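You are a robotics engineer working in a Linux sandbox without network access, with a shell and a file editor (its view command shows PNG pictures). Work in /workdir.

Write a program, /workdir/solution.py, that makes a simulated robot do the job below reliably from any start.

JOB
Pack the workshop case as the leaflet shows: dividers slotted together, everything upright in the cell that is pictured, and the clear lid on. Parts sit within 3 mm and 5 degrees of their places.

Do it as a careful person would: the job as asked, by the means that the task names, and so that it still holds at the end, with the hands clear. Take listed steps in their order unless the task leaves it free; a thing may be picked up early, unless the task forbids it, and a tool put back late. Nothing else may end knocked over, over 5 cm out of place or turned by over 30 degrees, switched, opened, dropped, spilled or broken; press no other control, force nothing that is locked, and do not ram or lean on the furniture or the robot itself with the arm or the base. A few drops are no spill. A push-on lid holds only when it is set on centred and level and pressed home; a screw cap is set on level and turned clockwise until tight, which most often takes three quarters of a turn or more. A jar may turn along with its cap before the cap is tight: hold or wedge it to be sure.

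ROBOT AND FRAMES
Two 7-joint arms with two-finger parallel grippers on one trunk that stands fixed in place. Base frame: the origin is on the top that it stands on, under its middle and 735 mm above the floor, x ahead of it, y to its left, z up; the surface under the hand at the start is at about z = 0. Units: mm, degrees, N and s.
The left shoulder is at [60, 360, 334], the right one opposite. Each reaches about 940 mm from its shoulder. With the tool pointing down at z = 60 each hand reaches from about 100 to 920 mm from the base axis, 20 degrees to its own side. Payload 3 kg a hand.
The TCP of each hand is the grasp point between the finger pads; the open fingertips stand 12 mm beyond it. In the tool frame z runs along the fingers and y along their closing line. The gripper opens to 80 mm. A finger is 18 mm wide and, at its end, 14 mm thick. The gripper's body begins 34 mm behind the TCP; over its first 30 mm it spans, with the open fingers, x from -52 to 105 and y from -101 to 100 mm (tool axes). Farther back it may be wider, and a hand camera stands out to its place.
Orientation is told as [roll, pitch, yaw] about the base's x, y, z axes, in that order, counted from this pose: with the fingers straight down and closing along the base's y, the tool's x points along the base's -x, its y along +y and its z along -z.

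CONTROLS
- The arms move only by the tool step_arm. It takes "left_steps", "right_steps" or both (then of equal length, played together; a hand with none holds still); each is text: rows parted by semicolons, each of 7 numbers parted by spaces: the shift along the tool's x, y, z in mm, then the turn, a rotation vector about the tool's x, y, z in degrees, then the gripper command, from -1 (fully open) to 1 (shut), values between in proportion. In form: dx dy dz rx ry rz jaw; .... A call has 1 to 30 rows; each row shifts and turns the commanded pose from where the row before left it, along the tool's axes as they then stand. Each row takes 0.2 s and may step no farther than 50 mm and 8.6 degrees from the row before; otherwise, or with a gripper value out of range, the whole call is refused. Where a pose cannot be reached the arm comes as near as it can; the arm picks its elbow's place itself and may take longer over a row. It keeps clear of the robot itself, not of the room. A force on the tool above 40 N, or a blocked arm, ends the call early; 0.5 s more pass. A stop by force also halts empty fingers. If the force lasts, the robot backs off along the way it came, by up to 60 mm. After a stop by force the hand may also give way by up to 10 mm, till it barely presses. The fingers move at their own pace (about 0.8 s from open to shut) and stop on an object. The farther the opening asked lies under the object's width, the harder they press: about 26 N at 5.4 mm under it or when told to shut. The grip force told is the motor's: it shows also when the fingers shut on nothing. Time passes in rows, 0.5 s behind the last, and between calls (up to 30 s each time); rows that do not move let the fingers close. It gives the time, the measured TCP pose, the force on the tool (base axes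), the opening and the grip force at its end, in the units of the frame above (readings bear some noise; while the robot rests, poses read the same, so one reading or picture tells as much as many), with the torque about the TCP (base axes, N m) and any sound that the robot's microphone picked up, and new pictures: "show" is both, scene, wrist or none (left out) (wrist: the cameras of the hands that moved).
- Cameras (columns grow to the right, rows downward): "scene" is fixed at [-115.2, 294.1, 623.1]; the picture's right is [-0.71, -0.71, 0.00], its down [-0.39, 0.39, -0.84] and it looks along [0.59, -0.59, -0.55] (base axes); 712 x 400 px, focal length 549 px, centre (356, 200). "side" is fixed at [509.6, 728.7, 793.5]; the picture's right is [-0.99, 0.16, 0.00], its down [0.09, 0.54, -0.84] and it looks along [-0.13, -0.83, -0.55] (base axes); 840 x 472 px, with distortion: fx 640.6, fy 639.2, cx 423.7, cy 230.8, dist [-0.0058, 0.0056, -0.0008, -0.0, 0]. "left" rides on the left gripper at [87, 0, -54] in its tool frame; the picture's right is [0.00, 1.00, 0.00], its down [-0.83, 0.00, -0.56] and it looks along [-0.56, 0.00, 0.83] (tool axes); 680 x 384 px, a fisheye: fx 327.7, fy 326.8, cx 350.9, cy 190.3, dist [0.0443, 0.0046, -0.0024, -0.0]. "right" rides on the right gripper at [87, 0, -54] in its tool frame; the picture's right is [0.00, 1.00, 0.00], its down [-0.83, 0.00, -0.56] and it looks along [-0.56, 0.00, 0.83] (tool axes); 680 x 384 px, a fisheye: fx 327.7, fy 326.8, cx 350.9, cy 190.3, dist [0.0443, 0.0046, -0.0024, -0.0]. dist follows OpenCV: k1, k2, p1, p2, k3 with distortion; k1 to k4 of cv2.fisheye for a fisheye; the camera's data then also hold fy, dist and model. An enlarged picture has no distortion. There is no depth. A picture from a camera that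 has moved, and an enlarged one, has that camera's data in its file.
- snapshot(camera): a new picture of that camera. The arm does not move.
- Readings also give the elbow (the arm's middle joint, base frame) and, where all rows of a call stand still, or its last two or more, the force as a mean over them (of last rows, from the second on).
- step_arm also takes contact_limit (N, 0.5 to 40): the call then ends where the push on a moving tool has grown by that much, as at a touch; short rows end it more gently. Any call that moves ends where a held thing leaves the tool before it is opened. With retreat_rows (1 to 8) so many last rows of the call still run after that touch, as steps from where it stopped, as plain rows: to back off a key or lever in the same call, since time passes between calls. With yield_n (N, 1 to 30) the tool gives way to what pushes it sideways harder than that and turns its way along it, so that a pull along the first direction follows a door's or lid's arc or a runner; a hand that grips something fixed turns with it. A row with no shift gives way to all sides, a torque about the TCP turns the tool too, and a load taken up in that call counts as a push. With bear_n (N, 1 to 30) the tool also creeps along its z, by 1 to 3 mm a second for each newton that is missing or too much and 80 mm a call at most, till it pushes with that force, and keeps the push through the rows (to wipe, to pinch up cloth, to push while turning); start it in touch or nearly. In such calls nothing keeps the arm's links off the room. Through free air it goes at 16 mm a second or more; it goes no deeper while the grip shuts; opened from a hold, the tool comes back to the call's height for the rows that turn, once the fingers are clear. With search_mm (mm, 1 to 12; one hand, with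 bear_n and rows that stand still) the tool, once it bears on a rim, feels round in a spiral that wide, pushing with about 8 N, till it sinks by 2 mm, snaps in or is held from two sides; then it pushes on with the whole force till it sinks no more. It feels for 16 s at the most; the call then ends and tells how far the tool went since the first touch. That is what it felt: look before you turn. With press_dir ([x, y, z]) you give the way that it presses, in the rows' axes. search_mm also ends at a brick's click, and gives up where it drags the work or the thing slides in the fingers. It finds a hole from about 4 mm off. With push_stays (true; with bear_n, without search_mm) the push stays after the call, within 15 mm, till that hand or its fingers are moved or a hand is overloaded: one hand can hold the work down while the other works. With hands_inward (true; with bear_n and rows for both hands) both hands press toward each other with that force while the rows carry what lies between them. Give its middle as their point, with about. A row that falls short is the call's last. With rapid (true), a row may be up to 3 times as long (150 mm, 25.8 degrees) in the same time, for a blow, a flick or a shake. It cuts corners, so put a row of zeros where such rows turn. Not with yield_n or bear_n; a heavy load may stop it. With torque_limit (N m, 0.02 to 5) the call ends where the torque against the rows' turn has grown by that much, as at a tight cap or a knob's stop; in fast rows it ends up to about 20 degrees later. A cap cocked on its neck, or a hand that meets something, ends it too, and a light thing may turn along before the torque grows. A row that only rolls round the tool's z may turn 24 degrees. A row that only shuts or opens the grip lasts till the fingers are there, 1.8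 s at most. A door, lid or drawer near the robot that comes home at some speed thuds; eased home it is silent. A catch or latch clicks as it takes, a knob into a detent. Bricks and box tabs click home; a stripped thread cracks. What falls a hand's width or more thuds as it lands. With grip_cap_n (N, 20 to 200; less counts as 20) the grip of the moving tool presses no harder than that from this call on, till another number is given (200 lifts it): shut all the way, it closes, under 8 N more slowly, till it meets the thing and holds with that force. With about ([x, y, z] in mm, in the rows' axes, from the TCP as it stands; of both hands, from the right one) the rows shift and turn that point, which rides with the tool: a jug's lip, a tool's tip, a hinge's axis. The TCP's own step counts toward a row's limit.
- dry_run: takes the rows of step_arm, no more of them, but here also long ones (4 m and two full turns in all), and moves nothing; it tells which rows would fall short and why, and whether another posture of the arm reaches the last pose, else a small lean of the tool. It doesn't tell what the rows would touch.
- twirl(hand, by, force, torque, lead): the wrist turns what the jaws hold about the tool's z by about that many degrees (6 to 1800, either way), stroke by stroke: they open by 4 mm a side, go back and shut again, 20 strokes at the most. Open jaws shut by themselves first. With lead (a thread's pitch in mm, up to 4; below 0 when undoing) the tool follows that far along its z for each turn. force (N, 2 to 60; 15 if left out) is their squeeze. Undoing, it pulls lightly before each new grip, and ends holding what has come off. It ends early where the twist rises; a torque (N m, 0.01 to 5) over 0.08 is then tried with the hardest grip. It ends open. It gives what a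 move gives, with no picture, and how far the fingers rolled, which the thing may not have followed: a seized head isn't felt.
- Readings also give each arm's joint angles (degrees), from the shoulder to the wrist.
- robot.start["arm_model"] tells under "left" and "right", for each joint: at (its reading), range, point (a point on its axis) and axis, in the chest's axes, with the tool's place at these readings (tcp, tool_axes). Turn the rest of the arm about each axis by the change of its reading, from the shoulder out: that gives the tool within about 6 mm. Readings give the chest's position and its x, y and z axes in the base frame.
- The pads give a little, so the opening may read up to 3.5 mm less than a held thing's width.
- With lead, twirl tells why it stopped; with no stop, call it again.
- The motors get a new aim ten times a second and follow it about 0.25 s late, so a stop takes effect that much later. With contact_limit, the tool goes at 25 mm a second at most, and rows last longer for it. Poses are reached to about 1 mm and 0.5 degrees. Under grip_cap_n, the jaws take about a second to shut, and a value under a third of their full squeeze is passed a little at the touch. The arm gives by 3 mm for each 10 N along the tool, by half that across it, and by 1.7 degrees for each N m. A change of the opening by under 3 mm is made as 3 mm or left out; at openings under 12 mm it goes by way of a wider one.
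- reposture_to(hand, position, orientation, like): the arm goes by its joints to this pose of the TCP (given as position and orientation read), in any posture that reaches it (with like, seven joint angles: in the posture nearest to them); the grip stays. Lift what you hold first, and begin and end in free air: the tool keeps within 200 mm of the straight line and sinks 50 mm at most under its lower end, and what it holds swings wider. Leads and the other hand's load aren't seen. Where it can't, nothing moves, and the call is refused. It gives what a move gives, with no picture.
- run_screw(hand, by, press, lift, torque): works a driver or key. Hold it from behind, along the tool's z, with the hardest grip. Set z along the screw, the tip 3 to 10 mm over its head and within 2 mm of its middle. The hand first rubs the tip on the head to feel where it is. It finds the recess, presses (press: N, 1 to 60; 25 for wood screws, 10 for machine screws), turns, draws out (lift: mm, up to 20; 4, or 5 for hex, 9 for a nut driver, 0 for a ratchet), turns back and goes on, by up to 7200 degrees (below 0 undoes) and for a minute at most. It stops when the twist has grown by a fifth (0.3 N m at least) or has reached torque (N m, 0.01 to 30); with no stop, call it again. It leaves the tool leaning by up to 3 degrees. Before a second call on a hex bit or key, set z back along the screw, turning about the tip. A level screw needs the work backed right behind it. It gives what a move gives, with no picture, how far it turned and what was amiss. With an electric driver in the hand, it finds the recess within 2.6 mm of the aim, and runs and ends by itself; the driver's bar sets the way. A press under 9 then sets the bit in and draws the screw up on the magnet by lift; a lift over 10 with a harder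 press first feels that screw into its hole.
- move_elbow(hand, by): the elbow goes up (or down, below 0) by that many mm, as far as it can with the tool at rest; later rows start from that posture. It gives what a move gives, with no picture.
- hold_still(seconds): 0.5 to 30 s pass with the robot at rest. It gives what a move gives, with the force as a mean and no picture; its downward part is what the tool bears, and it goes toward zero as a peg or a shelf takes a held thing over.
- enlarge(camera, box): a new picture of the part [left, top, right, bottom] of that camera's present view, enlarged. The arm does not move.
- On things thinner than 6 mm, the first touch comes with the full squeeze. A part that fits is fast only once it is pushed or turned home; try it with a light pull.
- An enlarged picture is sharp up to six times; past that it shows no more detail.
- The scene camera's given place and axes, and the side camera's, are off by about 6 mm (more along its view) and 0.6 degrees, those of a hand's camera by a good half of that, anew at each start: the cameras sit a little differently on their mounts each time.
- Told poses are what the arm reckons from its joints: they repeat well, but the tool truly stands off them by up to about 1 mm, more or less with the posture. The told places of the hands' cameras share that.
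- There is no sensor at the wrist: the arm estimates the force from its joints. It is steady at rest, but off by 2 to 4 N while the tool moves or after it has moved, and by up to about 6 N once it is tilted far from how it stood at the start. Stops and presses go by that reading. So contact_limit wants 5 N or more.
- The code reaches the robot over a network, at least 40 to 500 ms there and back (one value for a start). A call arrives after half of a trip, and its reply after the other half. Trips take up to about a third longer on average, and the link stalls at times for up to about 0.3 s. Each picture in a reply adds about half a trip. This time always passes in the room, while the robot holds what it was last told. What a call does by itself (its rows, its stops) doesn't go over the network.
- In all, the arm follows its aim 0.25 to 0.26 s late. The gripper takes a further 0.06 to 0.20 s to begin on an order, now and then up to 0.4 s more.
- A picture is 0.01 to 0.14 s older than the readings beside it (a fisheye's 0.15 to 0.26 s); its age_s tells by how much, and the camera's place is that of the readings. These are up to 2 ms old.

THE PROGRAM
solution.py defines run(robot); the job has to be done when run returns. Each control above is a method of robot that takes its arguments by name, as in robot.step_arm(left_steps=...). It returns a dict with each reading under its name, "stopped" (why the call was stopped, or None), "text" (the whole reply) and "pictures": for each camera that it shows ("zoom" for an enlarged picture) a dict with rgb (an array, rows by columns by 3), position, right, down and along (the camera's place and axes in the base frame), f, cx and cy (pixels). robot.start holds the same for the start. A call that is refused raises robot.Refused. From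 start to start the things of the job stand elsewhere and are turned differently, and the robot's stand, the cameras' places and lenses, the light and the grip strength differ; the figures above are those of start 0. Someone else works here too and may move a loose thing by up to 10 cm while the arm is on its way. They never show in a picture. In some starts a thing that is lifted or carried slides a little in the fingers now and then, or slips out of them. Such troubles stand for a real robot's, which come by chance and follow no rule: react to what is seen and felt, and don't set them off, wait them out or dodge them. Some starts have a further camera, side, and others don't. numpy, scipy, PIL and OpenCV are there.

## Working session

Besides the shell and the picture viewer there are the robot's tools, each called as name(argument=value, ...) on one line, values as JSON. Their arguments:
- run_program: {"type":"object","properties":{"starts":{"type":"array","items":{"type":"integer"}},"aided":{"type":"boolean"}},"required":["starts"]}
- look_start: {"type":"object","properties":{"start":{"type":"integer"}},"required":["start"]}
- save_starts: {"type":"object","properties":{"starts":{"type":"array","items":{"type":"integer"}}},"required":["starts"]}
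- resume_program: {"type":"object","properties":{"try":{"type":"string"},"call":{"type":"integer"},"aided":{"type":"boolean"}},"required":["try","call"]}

Start 0 reads:
t: 0.0
left_position: [608.4, -11.6, 303.8]
left_orientation: [0.0, 0.1, 0.0]
left_wrist_force: [0.0, 0.0, 0.0]
left_ft_torque: [0.0, 0.0, 0.0]
left_finger_gap: 80.0
left_finger_force: 0.1
left_joint angles: [29.6, 21.4, 5.3, 93.7, -2.0, 65.1, 35.4]
left_elbow: [223.0, 259.0, 597.9]
right_position: [457.1, -492.3, 303.3]
right_orientation: [0.0, 0.0, -0.1]
right_wrist_force: [0.0, 0.0, 0.0]
right_ft_torque: [0.0, 0.0, 0.0]
right_finger_gap: 80.0
right_finger_force: 0.0
right_joint angles: [-18.8, -20.4, 0.4, 144.8, 0.2, 55.7, -18.5]
right_elbow: [29.1, -349.1, 659.0]
chest position: [0.1, -0.0, 334.1]
chest axes: [[1.0, 0.0, 0.0], [0.0, 1.0, 0.0], [0.0, 0.0, 1.0]]
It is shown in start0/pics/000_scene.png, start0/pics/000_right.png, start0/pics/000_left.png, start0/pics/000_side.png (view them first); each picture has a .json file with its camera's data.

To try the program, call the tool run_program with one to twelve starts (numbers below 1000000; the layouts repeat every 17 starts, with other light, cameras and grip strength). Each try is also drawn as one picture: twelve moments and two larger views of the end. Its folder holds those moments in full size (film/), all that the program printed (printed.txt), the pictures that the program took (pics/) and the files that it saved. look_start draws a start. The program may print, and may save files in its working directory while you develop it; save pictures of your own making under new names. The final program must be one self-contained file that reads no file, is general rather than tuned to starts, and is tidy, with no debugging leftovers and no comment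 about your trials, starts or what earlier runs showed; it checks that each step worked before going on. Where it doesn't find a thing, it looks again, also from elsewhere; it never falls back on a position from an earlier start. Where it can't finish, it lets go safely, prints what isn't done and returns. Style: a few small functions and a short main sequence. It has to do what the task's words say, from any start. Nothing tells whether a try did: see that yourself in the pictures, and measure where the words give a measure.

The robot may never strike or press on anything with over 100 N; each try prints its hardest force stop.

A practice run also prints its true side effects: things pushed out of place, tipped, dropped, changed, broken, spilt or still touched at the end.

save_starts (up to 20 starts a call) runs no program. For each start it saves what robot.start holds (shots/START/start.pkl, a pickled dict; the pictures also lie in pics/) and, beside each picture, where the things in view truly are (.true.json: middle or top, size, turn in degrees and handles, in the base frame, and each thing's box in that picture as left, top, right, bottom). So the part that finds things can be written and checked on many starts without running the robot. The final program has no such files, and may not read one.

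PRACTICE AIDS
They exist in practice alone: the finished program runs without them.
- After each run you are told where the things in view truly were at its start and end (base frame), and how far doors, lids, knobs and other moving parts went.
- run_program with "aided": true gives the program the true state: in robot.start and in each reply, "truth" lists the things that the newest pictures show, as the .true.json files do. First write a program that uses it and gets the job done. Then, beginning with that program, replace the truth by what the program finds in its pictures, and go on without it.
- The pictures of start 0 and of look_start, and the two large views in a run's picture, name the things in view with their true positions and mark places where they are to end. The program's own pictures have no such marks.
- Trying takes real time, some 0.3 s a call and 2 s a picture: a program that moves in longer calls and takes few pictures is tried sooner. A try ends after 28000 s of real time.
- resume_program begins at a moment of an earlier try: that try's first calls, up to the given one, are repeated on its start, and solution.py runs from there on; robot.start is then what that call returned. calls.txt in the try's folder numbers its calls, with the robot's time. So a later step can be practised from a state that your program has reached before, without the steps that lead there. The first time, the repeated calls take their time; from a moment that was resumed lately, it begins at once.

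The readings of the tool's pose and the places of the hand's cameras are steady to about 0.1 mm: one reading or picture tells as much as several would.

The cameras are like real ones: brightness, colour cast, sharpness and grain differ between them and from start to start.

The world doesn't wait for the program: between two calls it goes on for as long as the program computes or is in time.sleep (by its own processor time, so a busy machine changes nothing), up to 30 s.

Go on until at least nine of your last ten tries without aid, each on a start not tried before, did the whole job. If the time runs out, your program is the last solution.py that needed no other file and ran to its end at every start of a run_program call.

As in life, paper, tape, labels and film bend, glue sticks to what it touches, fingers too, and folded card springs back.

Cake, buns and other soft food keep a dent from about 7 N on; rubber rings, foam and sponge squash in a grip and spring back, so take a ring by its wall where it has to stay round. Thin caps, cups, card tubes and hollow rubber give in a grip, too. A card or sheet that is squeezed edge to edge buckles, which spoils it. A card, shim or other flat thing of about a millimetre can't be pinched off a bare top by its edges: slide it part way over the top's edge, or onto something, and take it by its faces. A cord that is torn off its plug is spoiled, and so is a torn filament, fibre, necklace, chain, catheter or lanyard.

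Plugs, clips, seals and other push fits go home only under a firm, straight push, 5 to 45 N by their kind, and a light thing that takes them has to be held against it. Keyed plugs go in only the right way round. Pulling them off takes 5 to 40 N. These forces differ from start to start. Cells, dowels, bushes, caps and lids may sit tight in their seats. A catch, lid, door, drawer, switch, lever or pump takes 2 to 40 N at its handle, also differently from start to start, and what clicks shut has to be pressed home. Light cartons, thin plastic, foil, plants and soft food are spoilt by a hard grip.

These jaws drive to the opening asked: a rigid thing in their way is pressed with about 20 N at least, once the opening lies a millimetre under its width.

```bash
cd /workdir; ls -laR . | head -50; cat start0/pics/*.json
```

```text
.:
total 16
drwxr-xr-x  4 agent agent 4096 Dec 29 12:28 .
drwxr-xr-x 22 root  root  4096 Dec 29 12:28 ..
drwxr-xr-x  2 agent agent 4096 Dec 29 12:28 pics
drwxr-xr-x  3 agent agent 4096 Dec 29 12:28 start0

./pics:
total 8
drwxr-xr-x 2 agent agent 4096 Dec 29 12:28 .
drwxr-xr-x 4 agent agent 4096 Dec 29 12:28 ..

./start0:
total 12
drwxr-xr-x 3 agent agent 4096 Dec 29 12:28 .
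drwxr-xr-x 4 agent agent 4096 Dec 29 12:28 ..
drwxr-xr-x 2 agent agent 4096 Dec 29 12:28 pics

./start0/pics:
total 1720
drwxr-xr-x 2 agent agent   4096 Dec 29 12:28 .
drwxr-xr-x 3 agent agent   4096 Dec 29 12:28 ..
-rw-r--r-- 1 agent agent    267 Jan  1  1970 000_left.json
-rw-r--r-- 1 agent agent 348145 Jan  1  1970 000_left.png
-rw-r--r-- 1 agent agent    267 Jan  1  1970 000_right.json
-rw-r--r-- 1 agent agent 363567 Jan  1  1970 000_right.png
-rw-r--r-- 1 agent agent    197 Jan  1  1970 000_scene.json
-rw-r--r-- 1 agent agent 512656 Jan  1  1970 000_scene.png
-rw-r--r-- 1 agent agent    272 Jan  1  1970 000_side.json
-rw-r--r-- 1 agent agent 507828 Jan  1  1970 000_side.png
{"position": [521.5, -11.8, 358.3], "right": [0.0001, 1.0, -0.0014], "down": [0.8283, 0.0007, 0.5604], "along": [0.5604, -0.0011, -0.8283], "f": 327.7, "cx": 350.9, "cy": 190.3, "fy": 326.8, "dist": [0.0443, 0.0046, -0.0024, -0.0], "model": "fisheye", "age_s": 0.204}{"position": [371.1, -492.1, 358.0], "right": [0.0016, 1.0, -0.0006], "down": [0.8274, -0.001, 0.5616], "along": [0.5616, -0.0015, -0.8274], "f": 327.7, "cx": 350.9, "cy": 190.3, "fy": 326.8, "dist": [0.0443, 0.0046, -0.0024, -0.0], "model": "fisheye", "age_s": 0.23}{"position": [-115.2, 294.1, 623.1], "right": [-0.7077, -0.7065, 0.0], "down": [-0.3869, 0.3876, -0.8367], "along": [0.5911, -0.5921, -0.5476], "f": 548.6, "cx": 356.0, "cy": 200.0, "age_s": 0.043}{"position": [509.6, 728.7, 793.5], "right": [-0.9875, 0.1576, 0.0], "down": [0.0863, 0.5409, -0.8367], "along": [-0.1319, -0.8262, -0.5477], "f": 640.6, "cx": 423.7, "cy": 230.8, "fy": 639.2, "dist": [-0.0058, 0.0056, -0.0008, -0.0, 0], "model": "radial", "age_s": 0.031}
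```

View /workdir/start0/pics/000_scene.png

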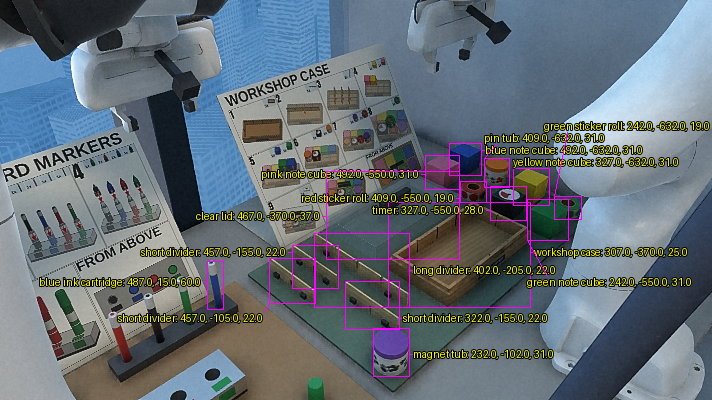

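View /workdir/start0/pics/000_side.png

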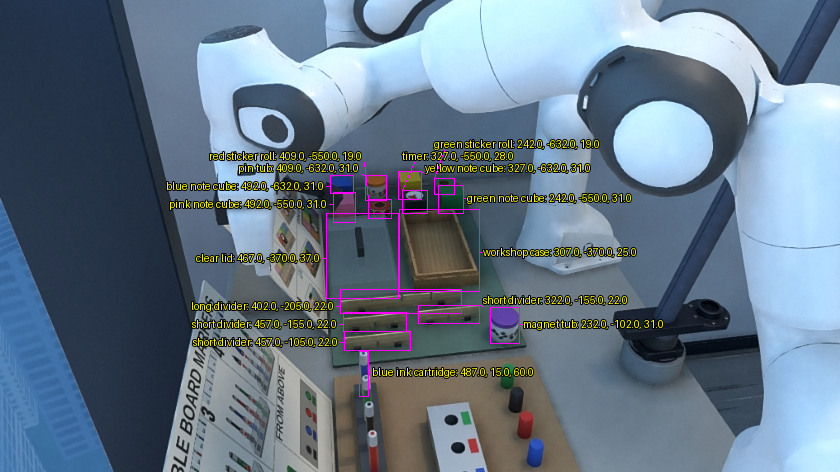

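View /workdir/start0/pics/000_left.png

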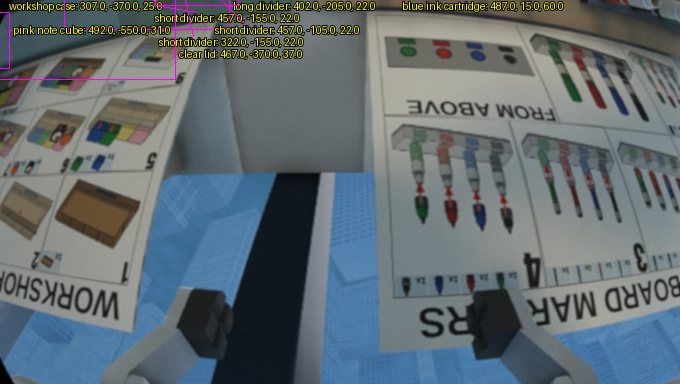

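View /workdir/start0/pics/000_right.png

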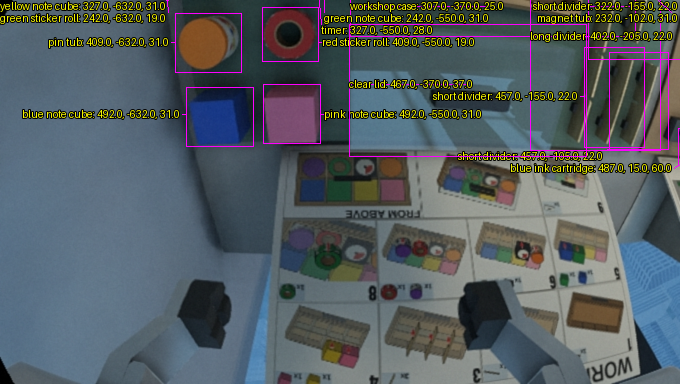

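save_starts(starts=[0,1,2,3,4,5,6,7,8,9,10,11,12,13,14,15,16])

```text
shots/0: start.pkl, pics/000_scene.true.json, pics/000_right.true.json, pics/000_left.true.json, pics/000_side.true.json
shots/1: start.pkl, pics/000_scene.true.json, pics/000_right.true.json, pics/000_left.true.json, pics/000_side.true.json
shots/2: start.pkl, pics/000_scene.true.json, pics/000_right.true.json, pics/000_left.true.json, pics/000_side.true.json
shots/3: start.pkl, pics/000_scene.true.json, pics/000_right.true.json, pics/000_left.true.json, pics/000_side.true.json
shots/4: start.pkl, pics/000_scene.true.json, pics/000_right.true.json, pics/000_left.true.json, pics/000_side.true.json
shots/5: start.pkl, pics/000_scene.true.json, pics/000_right.true.json, pics/000_left.true.json, pics/000_side.true.json
shots/6: start.pkl, pics/000_scene.true.json, pics/000_right.true.json, pics/000_left.true.json, pics/000_side.true.json
shots/7: start.pkl, pics/000_scene.true.json, pics/000_right.true.json, pics/000_left.true.json, pics/000_side.true.json
shots/8: start.pkl, pics/000_scene.true.json, pics/000_right.true.json, pics/000_left.true.json, pics/000_side.true.json
shots/9: start.pkl, pics/000_scene.true.json, pics/000_right.true.json, pics/000_left.true.json, pics/000_side.true.json
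shots/10: start.pkl, pics/000_scene.true.json, pics/000_right.true.json, pics/000_left.true.json, pics/000_side.true.json
shots/11: start.pkl, pics/000_scene.true.json, pics/000_right.true.json, pics/000_left.true.json, pics/000_side.true.json
shots/12: start.pkl, pics/000_scene.true.json, pics/000_right.true.json, pics/000_left.true.json, pics/000_side.true.json
shots/13: start.pkl, pics/000_scene.true.json, pics/000_right.true.json, pics/000_left.true.json, pics/000_side.true.json
shots/14: start.pkl, pics/000_scene.true.json, pics/000_right.true.json, pics/000_left.true.json, pics/000_side.true.json
shots/15: start.pkl, pics/000_scene.true.json, pics/000_right.true.json, pics/000_left.true.json, pics/000_side.true.json
shots/16: start.pkl, pics/000_scene.true.json, pics/000_right.true.json, pics/000_left.true.json, pics/000_side.true.json
```

look_start(start=1)

```text
t: 0.0
left_position: [555.4, -11.6, 332.9]
left_orientation: [0.0, -0.1, 0.0]
left_wrist_force: [0.0, 0.0, 0.0]
left_ft_torque: [0.0, 0.0, 0.0]
left_finger_gap: 80.0
left_finger_force: 0.0
left_joint angles: [32.6, 12.3, 4.7, 102.4, -1.2, 65.3, 37.7]
left_elbow: [181.2, 275.2, 625.2]
right_position: [374.0, -575.0, 265.5]
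right_orientation: [0.0, 0.0, -0.1]
right_wrist_force: [0.0, 0.0, 0.0]
right_ft_torque: [0.0, 0.0, 0.0]
right_finger_gap: 80.0
right_finger_force: 0.0
right_joint angles: [-36.1, -24.3, 1.7, 154.2, 1.0, 50.1, -35.1]
right_elbow: [16.9, -325.9, 656.1]
chest position: [-0.1, 0.1, 334.2]
chest axes: [[1.0, 0.0, 0.0], [0.0, 1.0, 0.0], [0.0, 0.0, 1.0]]
head pan, tilt: [-33.7, 61.0]
pictures: runs/002_start1/pics/000_scene.png, runs/002_start1/pics/000_right.png, runs/002_start1/pics/000_left.png, runs/002_start1/pics/000_side.png
```

```bash
cd /workdir; ls shots/0 shots/0/pics shots/*/pics/*side.png; cat shots/0/pics/000_scene.true.json; echo; python3 -c "
import pickle
s=pickle.load(open('shots/0/start.pkl','rb'))
for k,v in s.items():
    if k=='pictures':
        for c,p in v.items(): print(c,{a:(b if a!='rgb' else b.shape) for a,b in p.items()})
    else: print(k,':',v)
"; nproc; free -g; python3 -c "import cv2,scipy,numpy;print(cv2.__version__,scipy.__version__,numpy.__version__)"; pip list 2>/dev/null
```

```text
shots/0/pics/000_side.png
shots/1/pics/000_side.png
shots/10/pics/000_side.png
shots/11/pics/000_side.png
shots/12/pics/000_side.png
shots/13/pics/000_side.png
shots/14/pics/000_side.png
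shots/15/pics/000_side.png
shots/16/pics/000_side.png
shots/2/pics/000_side.png
shots/3/pics/000_side.png
shots/4/pics/000_side.png
shots/5/pics/000_side.png
shots/6/pics/000_side.png
shots/7/pics/000_side.png
shots/8/pics/000_side.png
shots/9/pics/000_side.png

shots/0:
pics
start.pkl

shots/0/pics:
000_left.json
000_left.png
000_left.true.json
000_right.json
000_right.png
000_right.true.json
000_scene.json
000_scene.png
000_scene.true.json
000_side.json
000_side.png
000_side.true.json
{"time_s": 0.0, "things": [{"name": "workshop case", "centre": [307.0, -370.0, 25.0], "size": [241.0, 129.0, 34.0], "yaw": -90.0, "tilt": 0, "foot_top_z": [8.0, 42.0], "box": [388, 202, 530, 307]}, {"name": "long divider", "centre": [402.0, -205.0, 22.0], "size": [226.0, 3.0, 28.0], "yaw": 0.0, "tilt": 0, "foot_top_z": [8.0, 36.0], "box": [314, 233, 409, 307]}, {"name": "short divider", "centre": [457.0, -155.0, 22.0], "size": [114.0, 3.0, 28.0], "yaw": 0.0, "tilt": 0, "foot_top_z": [8.0, 36.0], "box": [292, 245, 338, 288]}, {"name": "short divider", "centre": [457.0, -105.0, 22.0], "size": [114.0, 3.0, 28.0], "yaw": 0.0, "tilt": 0, "foot_top_z": [8.0, 36.0], "box": [269, 258, 315, 303]}, {"name": "short divider", "centre": [322.0, -155.0, 22.0], "size": [114.0, 3.0, 28.0], "yaw": 0.0, "tilt": 0, "foot_top_z": [8.0, 36.0], "box": [345, 281, 399, 329]}, {"name": "pink note cube", "centre": [492.0, -550.0, 31.0], "size": [50.0, 50.0, 46.0], "yaw": -90.0, "tilt": 0, "foot_top_z": [8.0, 54.0], "box": [425, 155, 459, 189]}, {"name": "yellow note cube", "centre": [327.0, -632.0, 31.0], "size": [50.0, 50.0, 46.0], "yaw": -90.0, "tilt": 0, "foot_top_z": [8.0, 54.0], "box": [513, 168, 549, 205]}, {"name": "green note cube", "centre": [242.0, -550.0, 31.0], "size": [50.0, 50.0, 46.0], "yaw": -90.0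, "tilt": 0, "foot_top_z": [8.0, 54.0], "box": [527, 199, 568, 240]}, {"name": "blue note cube", "centre": [492.0, -632.0, 31.0], "size": [50.0, 50.0, 46.0], "yaw": -90.0, "tilt": 0, "foot_top_z": [8.0, 54.0], "box": [449, 143, 481, 175]}, {"name": "pin tub", "centre": [409.0, -632.0, 31.0], "size": [50.0, 50.0, 45.0], "yaw": -90.0, "tilt": 0, "foot_top_z": [8.0, 53.0], "box": [484, 158, 509, 187]}, {"name": "timer", "centre": [327.0, -550.0, 28.0], "size": [50.0, 50.0, 40.0], "yaw": -90.0, "tilt": 0, "foot_top_z": [8.0, 48.0], "box": [490, 186, 526, 220]}, {"name": "magnet tub", "centre": [232.0, -102.0, 31.0], "size": [50.0, 50.0, 45.0], "yaw": -90.0, "tilt": 0, "foot_top_z": [8.0, 53.0], "box": [373, 328, 409, 376]}, {"name": "red sticker roll", "centre": [409.0, -550.0, 19.0], "size": [50.0, 50.0, 22.0], "yaw": -90.0, "tilt": 0, "foot_top_z": [8.0, 30.0], "box": [460, 181, 486, 202]}, {"name": "green sticker roll", "centre": [242.0, -632.0, 19.0], "size": [50.0, 50.0, 22.0], "yaw": -90.0, "tilt": 0, "foot_top_z": [8.0, 30.0], "box": [554, 196, 581, 219]}, {"name": "clear lid", "centre": [467.0, -370.0, 37.0], "size": [241.0, 129.0, 57.0], "yaw": -90.0, "tilt": 0, "foot_top_z": [8.0, 65.0], "box": [326, 171, 459, 259]}, {"name": "blue ink cartridge", "centre": [487.0, 15.0, 60.0], "size": [12.0, 12.0, 103.0], "yaw": -90.0, "tilt": 0, "foot_top_z": [8.0, 111.0], "box": [207, 261, 223, 309]}]}
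stopped : None
text : t: 0.0
left_position: [608.4, -11.6, 303.8]
left_orientation: [0.0, 0.1, 0.0]
left_wrist_force: [0.0, 0.0, 0.0]
left_ft_torque: [0.0, 0.0, 0.0]
left_finger_gap: 80.0
left_finger_force: 0.1
left_joint angles: [29.6, 21.4, 5.3, 93.7, -2.0, 65.1, 35.4]
left_elbow: [223.0, 259.0, 597.9]
right_position: [457.1, -492.3, 303.3]
right_orientation: [0.0, 0.0, -0.1]
right_wrist_force: [0.0, 0.0, 0.0]
right_ft_torque: [0.0, 0.0, 0.0]
right_finger_gap: 80.0
right_finger_force: 0.0
right_joint angles: [-18.8, -20.4, 0.4, 144.8, 0.2, 55.7, -18.5]
right_elbow: [29.1, -349.1, 659.0]
chest position: [0.1, -0.0, 334.1]
chest axes: [[1.0, 0.0, 0.0], [0.0, 1.0, 0.0], [0.0, 0.0, 1.0]]
t : 0.0
left_position : [608.4, -11.6, 303.8]
left_orientation : [0.0, 0.1, 0.0]
left_wrist_force : [0.0, 0.0, 0.0]
left_ft_torque : [0.0, 0.0, 0.0]
left_finger_gap : 80.0
left_finger_force : 0.1
left_joint angles : [29.6, 21.4, 5.3, 93.7, -2.0, 65.1, 35.4]
left_elbow : [223.0, 259.0, 597.9]
right_position : [457.1, -492.3, 303.3]
right_orientation : [0.0, 0.0, -0.1]
right_wrist_force : [0.0, 0.0, 0.0]
right_ft_torque : [0.0, 0.0, 0.0]
right_finger_gap : 80.0
right_finger_force : 0.0
right_joint angles : [-18.8, -20.4, 0.4, 144.8, 0.2, 55.7, -18.5]
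right_elbow : [29.1, -349.1, 659.0]
chest position : [0.1, -0.0, 334.1]
chest axes : [[1.0, 0.0, 0.0], [0.0, 1.0, 0.0], [0.0, 0.0, 1.0]]
scene {'position': array([-115.2,  294.1,  623.1]), 'right': array([-0.7077, -0.7065,  0.    ]), 'down': array([-0.3869,  0.3876, -0.8367]), 'along': array([ 0.5911, -0.5921, -0.5476]), 'f': 548.6, 'cx': 356.0, 'cy': 200.0, 'age_s': 0.043, 'rgb': (400, 712, 3)}
right {'position': array([ 371.1, -492.1,  358. ]), 'right': array([ 1.6e-03,  1.0e+00, -6.0e-04]), 'down': array([ 0.8274, -0.001 ,  0.5616]), 'along': array([ 0.5616, -0.0015, -0.8274]), 'f': 327.7, 'cx': 350.9, 'cy': 190.3, 'fy': 326.8, 'dist': array([ 0.0443,  0.0046, -0.0024, -0.    ]), 'model': 'fisheye', 'age_s': 0.23, 'rgb': (384, 680, 3)}
left {'position': array([521.5, -11.8, 358.3]), 'right': array([ 1.0e-04,  1.0e+00, -1.4e-03]), 'down': array([8.283e-01, 7.000e-04, 5.604e-01]), 'along': array([ 0.5604, -0.0011, -0.8283]), 'f': 327.7, 'cx': 350.9, 'cy': 190.3, 'fy': 326.8, 'dist': array([ 0.0443,  0.0046, -0.0024, -0.    ]), 'model': 'fisheye', 'age_s': 0.204, 'rgb': (384, 680, 3)}
side {'position': array([509.6, 728.7, 793.5]), 'right': array([-0.9875,  0.1576,  0.    ]), 'down': array([ 0.0863,  0.5409, -0.8367]), 'along': array([-0.1319, -0.8262, -0.5477]), 'f': 640.6, 'cx': 423.7, 'cy': 230.8, 'fy': 639.2, 'dist': array([-0.0058,  0.0056, -0.0008, -0.    ,  0.    ]), 'model': 'radial', 'age_s': 0.031, 'rgb': (472, 840, 3)}
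arm_model : {'left': {'at': [29.57, 21.4, 5.29, 93.69, -2.04, 65.1, 35.38], 'range': [[-164.0, 164.0], [-99.0, 99.0], [-164.0, 164.0], [6.0, 174.0], [-164.0, 164.0], [-33.0, 179.0], [-209.0, 119.0]], 'point': [[60.0, 360.0, 0.0], [60.0, 360.0, 0.0], [160.3, 303.1, 294.3], [223.0, 258.7, 264.3], [536.9, 39.4, 176.8], [536.9, 39.4, 176.8], [608.5, -11.5, 69.7]], 'axis': [[0.0, 0.0, -1.0], [0.4936, 0.8697, 0.0], [-0.3173, 0.1801, -0.9311], [0.5661, 0.8237, -0.0336], [-0.7388, 0.5251, 0.4224], [0.5787, 0.8155, -0.0014], [0.002, 0.0003, 1.0]], 'slides': [False, False, False, False, False, False, False], 'tcp': [608.3, -11.6, -30.3], 'tool_axes': [[-1.0, -0.0003, 0.002], [-0.0003, 1.0, -0.0003], [-0.002, -0.0003, -1.0]]}, 'right': {'at': [-18.83, -20.42, 0.4, 144.76, 0.19, 55.7, -18.5], 'range': [[-164.0, 164.0], [-99.0, 99.0], [-164.0, 164.0], [6.0, 174.0], [-164.0, 164.0], [-33.0, 179.0], [-209.0, 119.0]], 'point': [[60.0, -360.0, 0.0], [60.0, -360.0, 0.0], [-44.4, -324.4, 296.2], [29.0, -348.8, 325.0], [373.8, -464.2, 176.5], [373.8, -464.2, 176.5], [457.2, -492.2, 69.4]], 'axis': [[0.0, 0.0, 1.0], [0.3227, 0.9465, 0.0], [-0.3303, 0.1126, 0.9372], [0.3165, 0.9486, -0.0024], [0.7828, -0.2627, -0.5641], [0.3183, 0.948, 0.0003], [-0.0006, 0.0005, -1.0]], 'slides': [False, False, False, False, False, False, False], 'tcp': [457.1, -492.2, -30.6], 'tool_axes': [[-1.0, 0.001, 0.0006], [0.001, 1.0, 0.0005], [-0.0006, 0.0005, -1.0]]}}
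2
               total        used        free      shared  buff/cache   available
Mem:               3           0           3           0           0           3
Swap:              0           0           0
4.12.0 1.16.1 2.3.5
```

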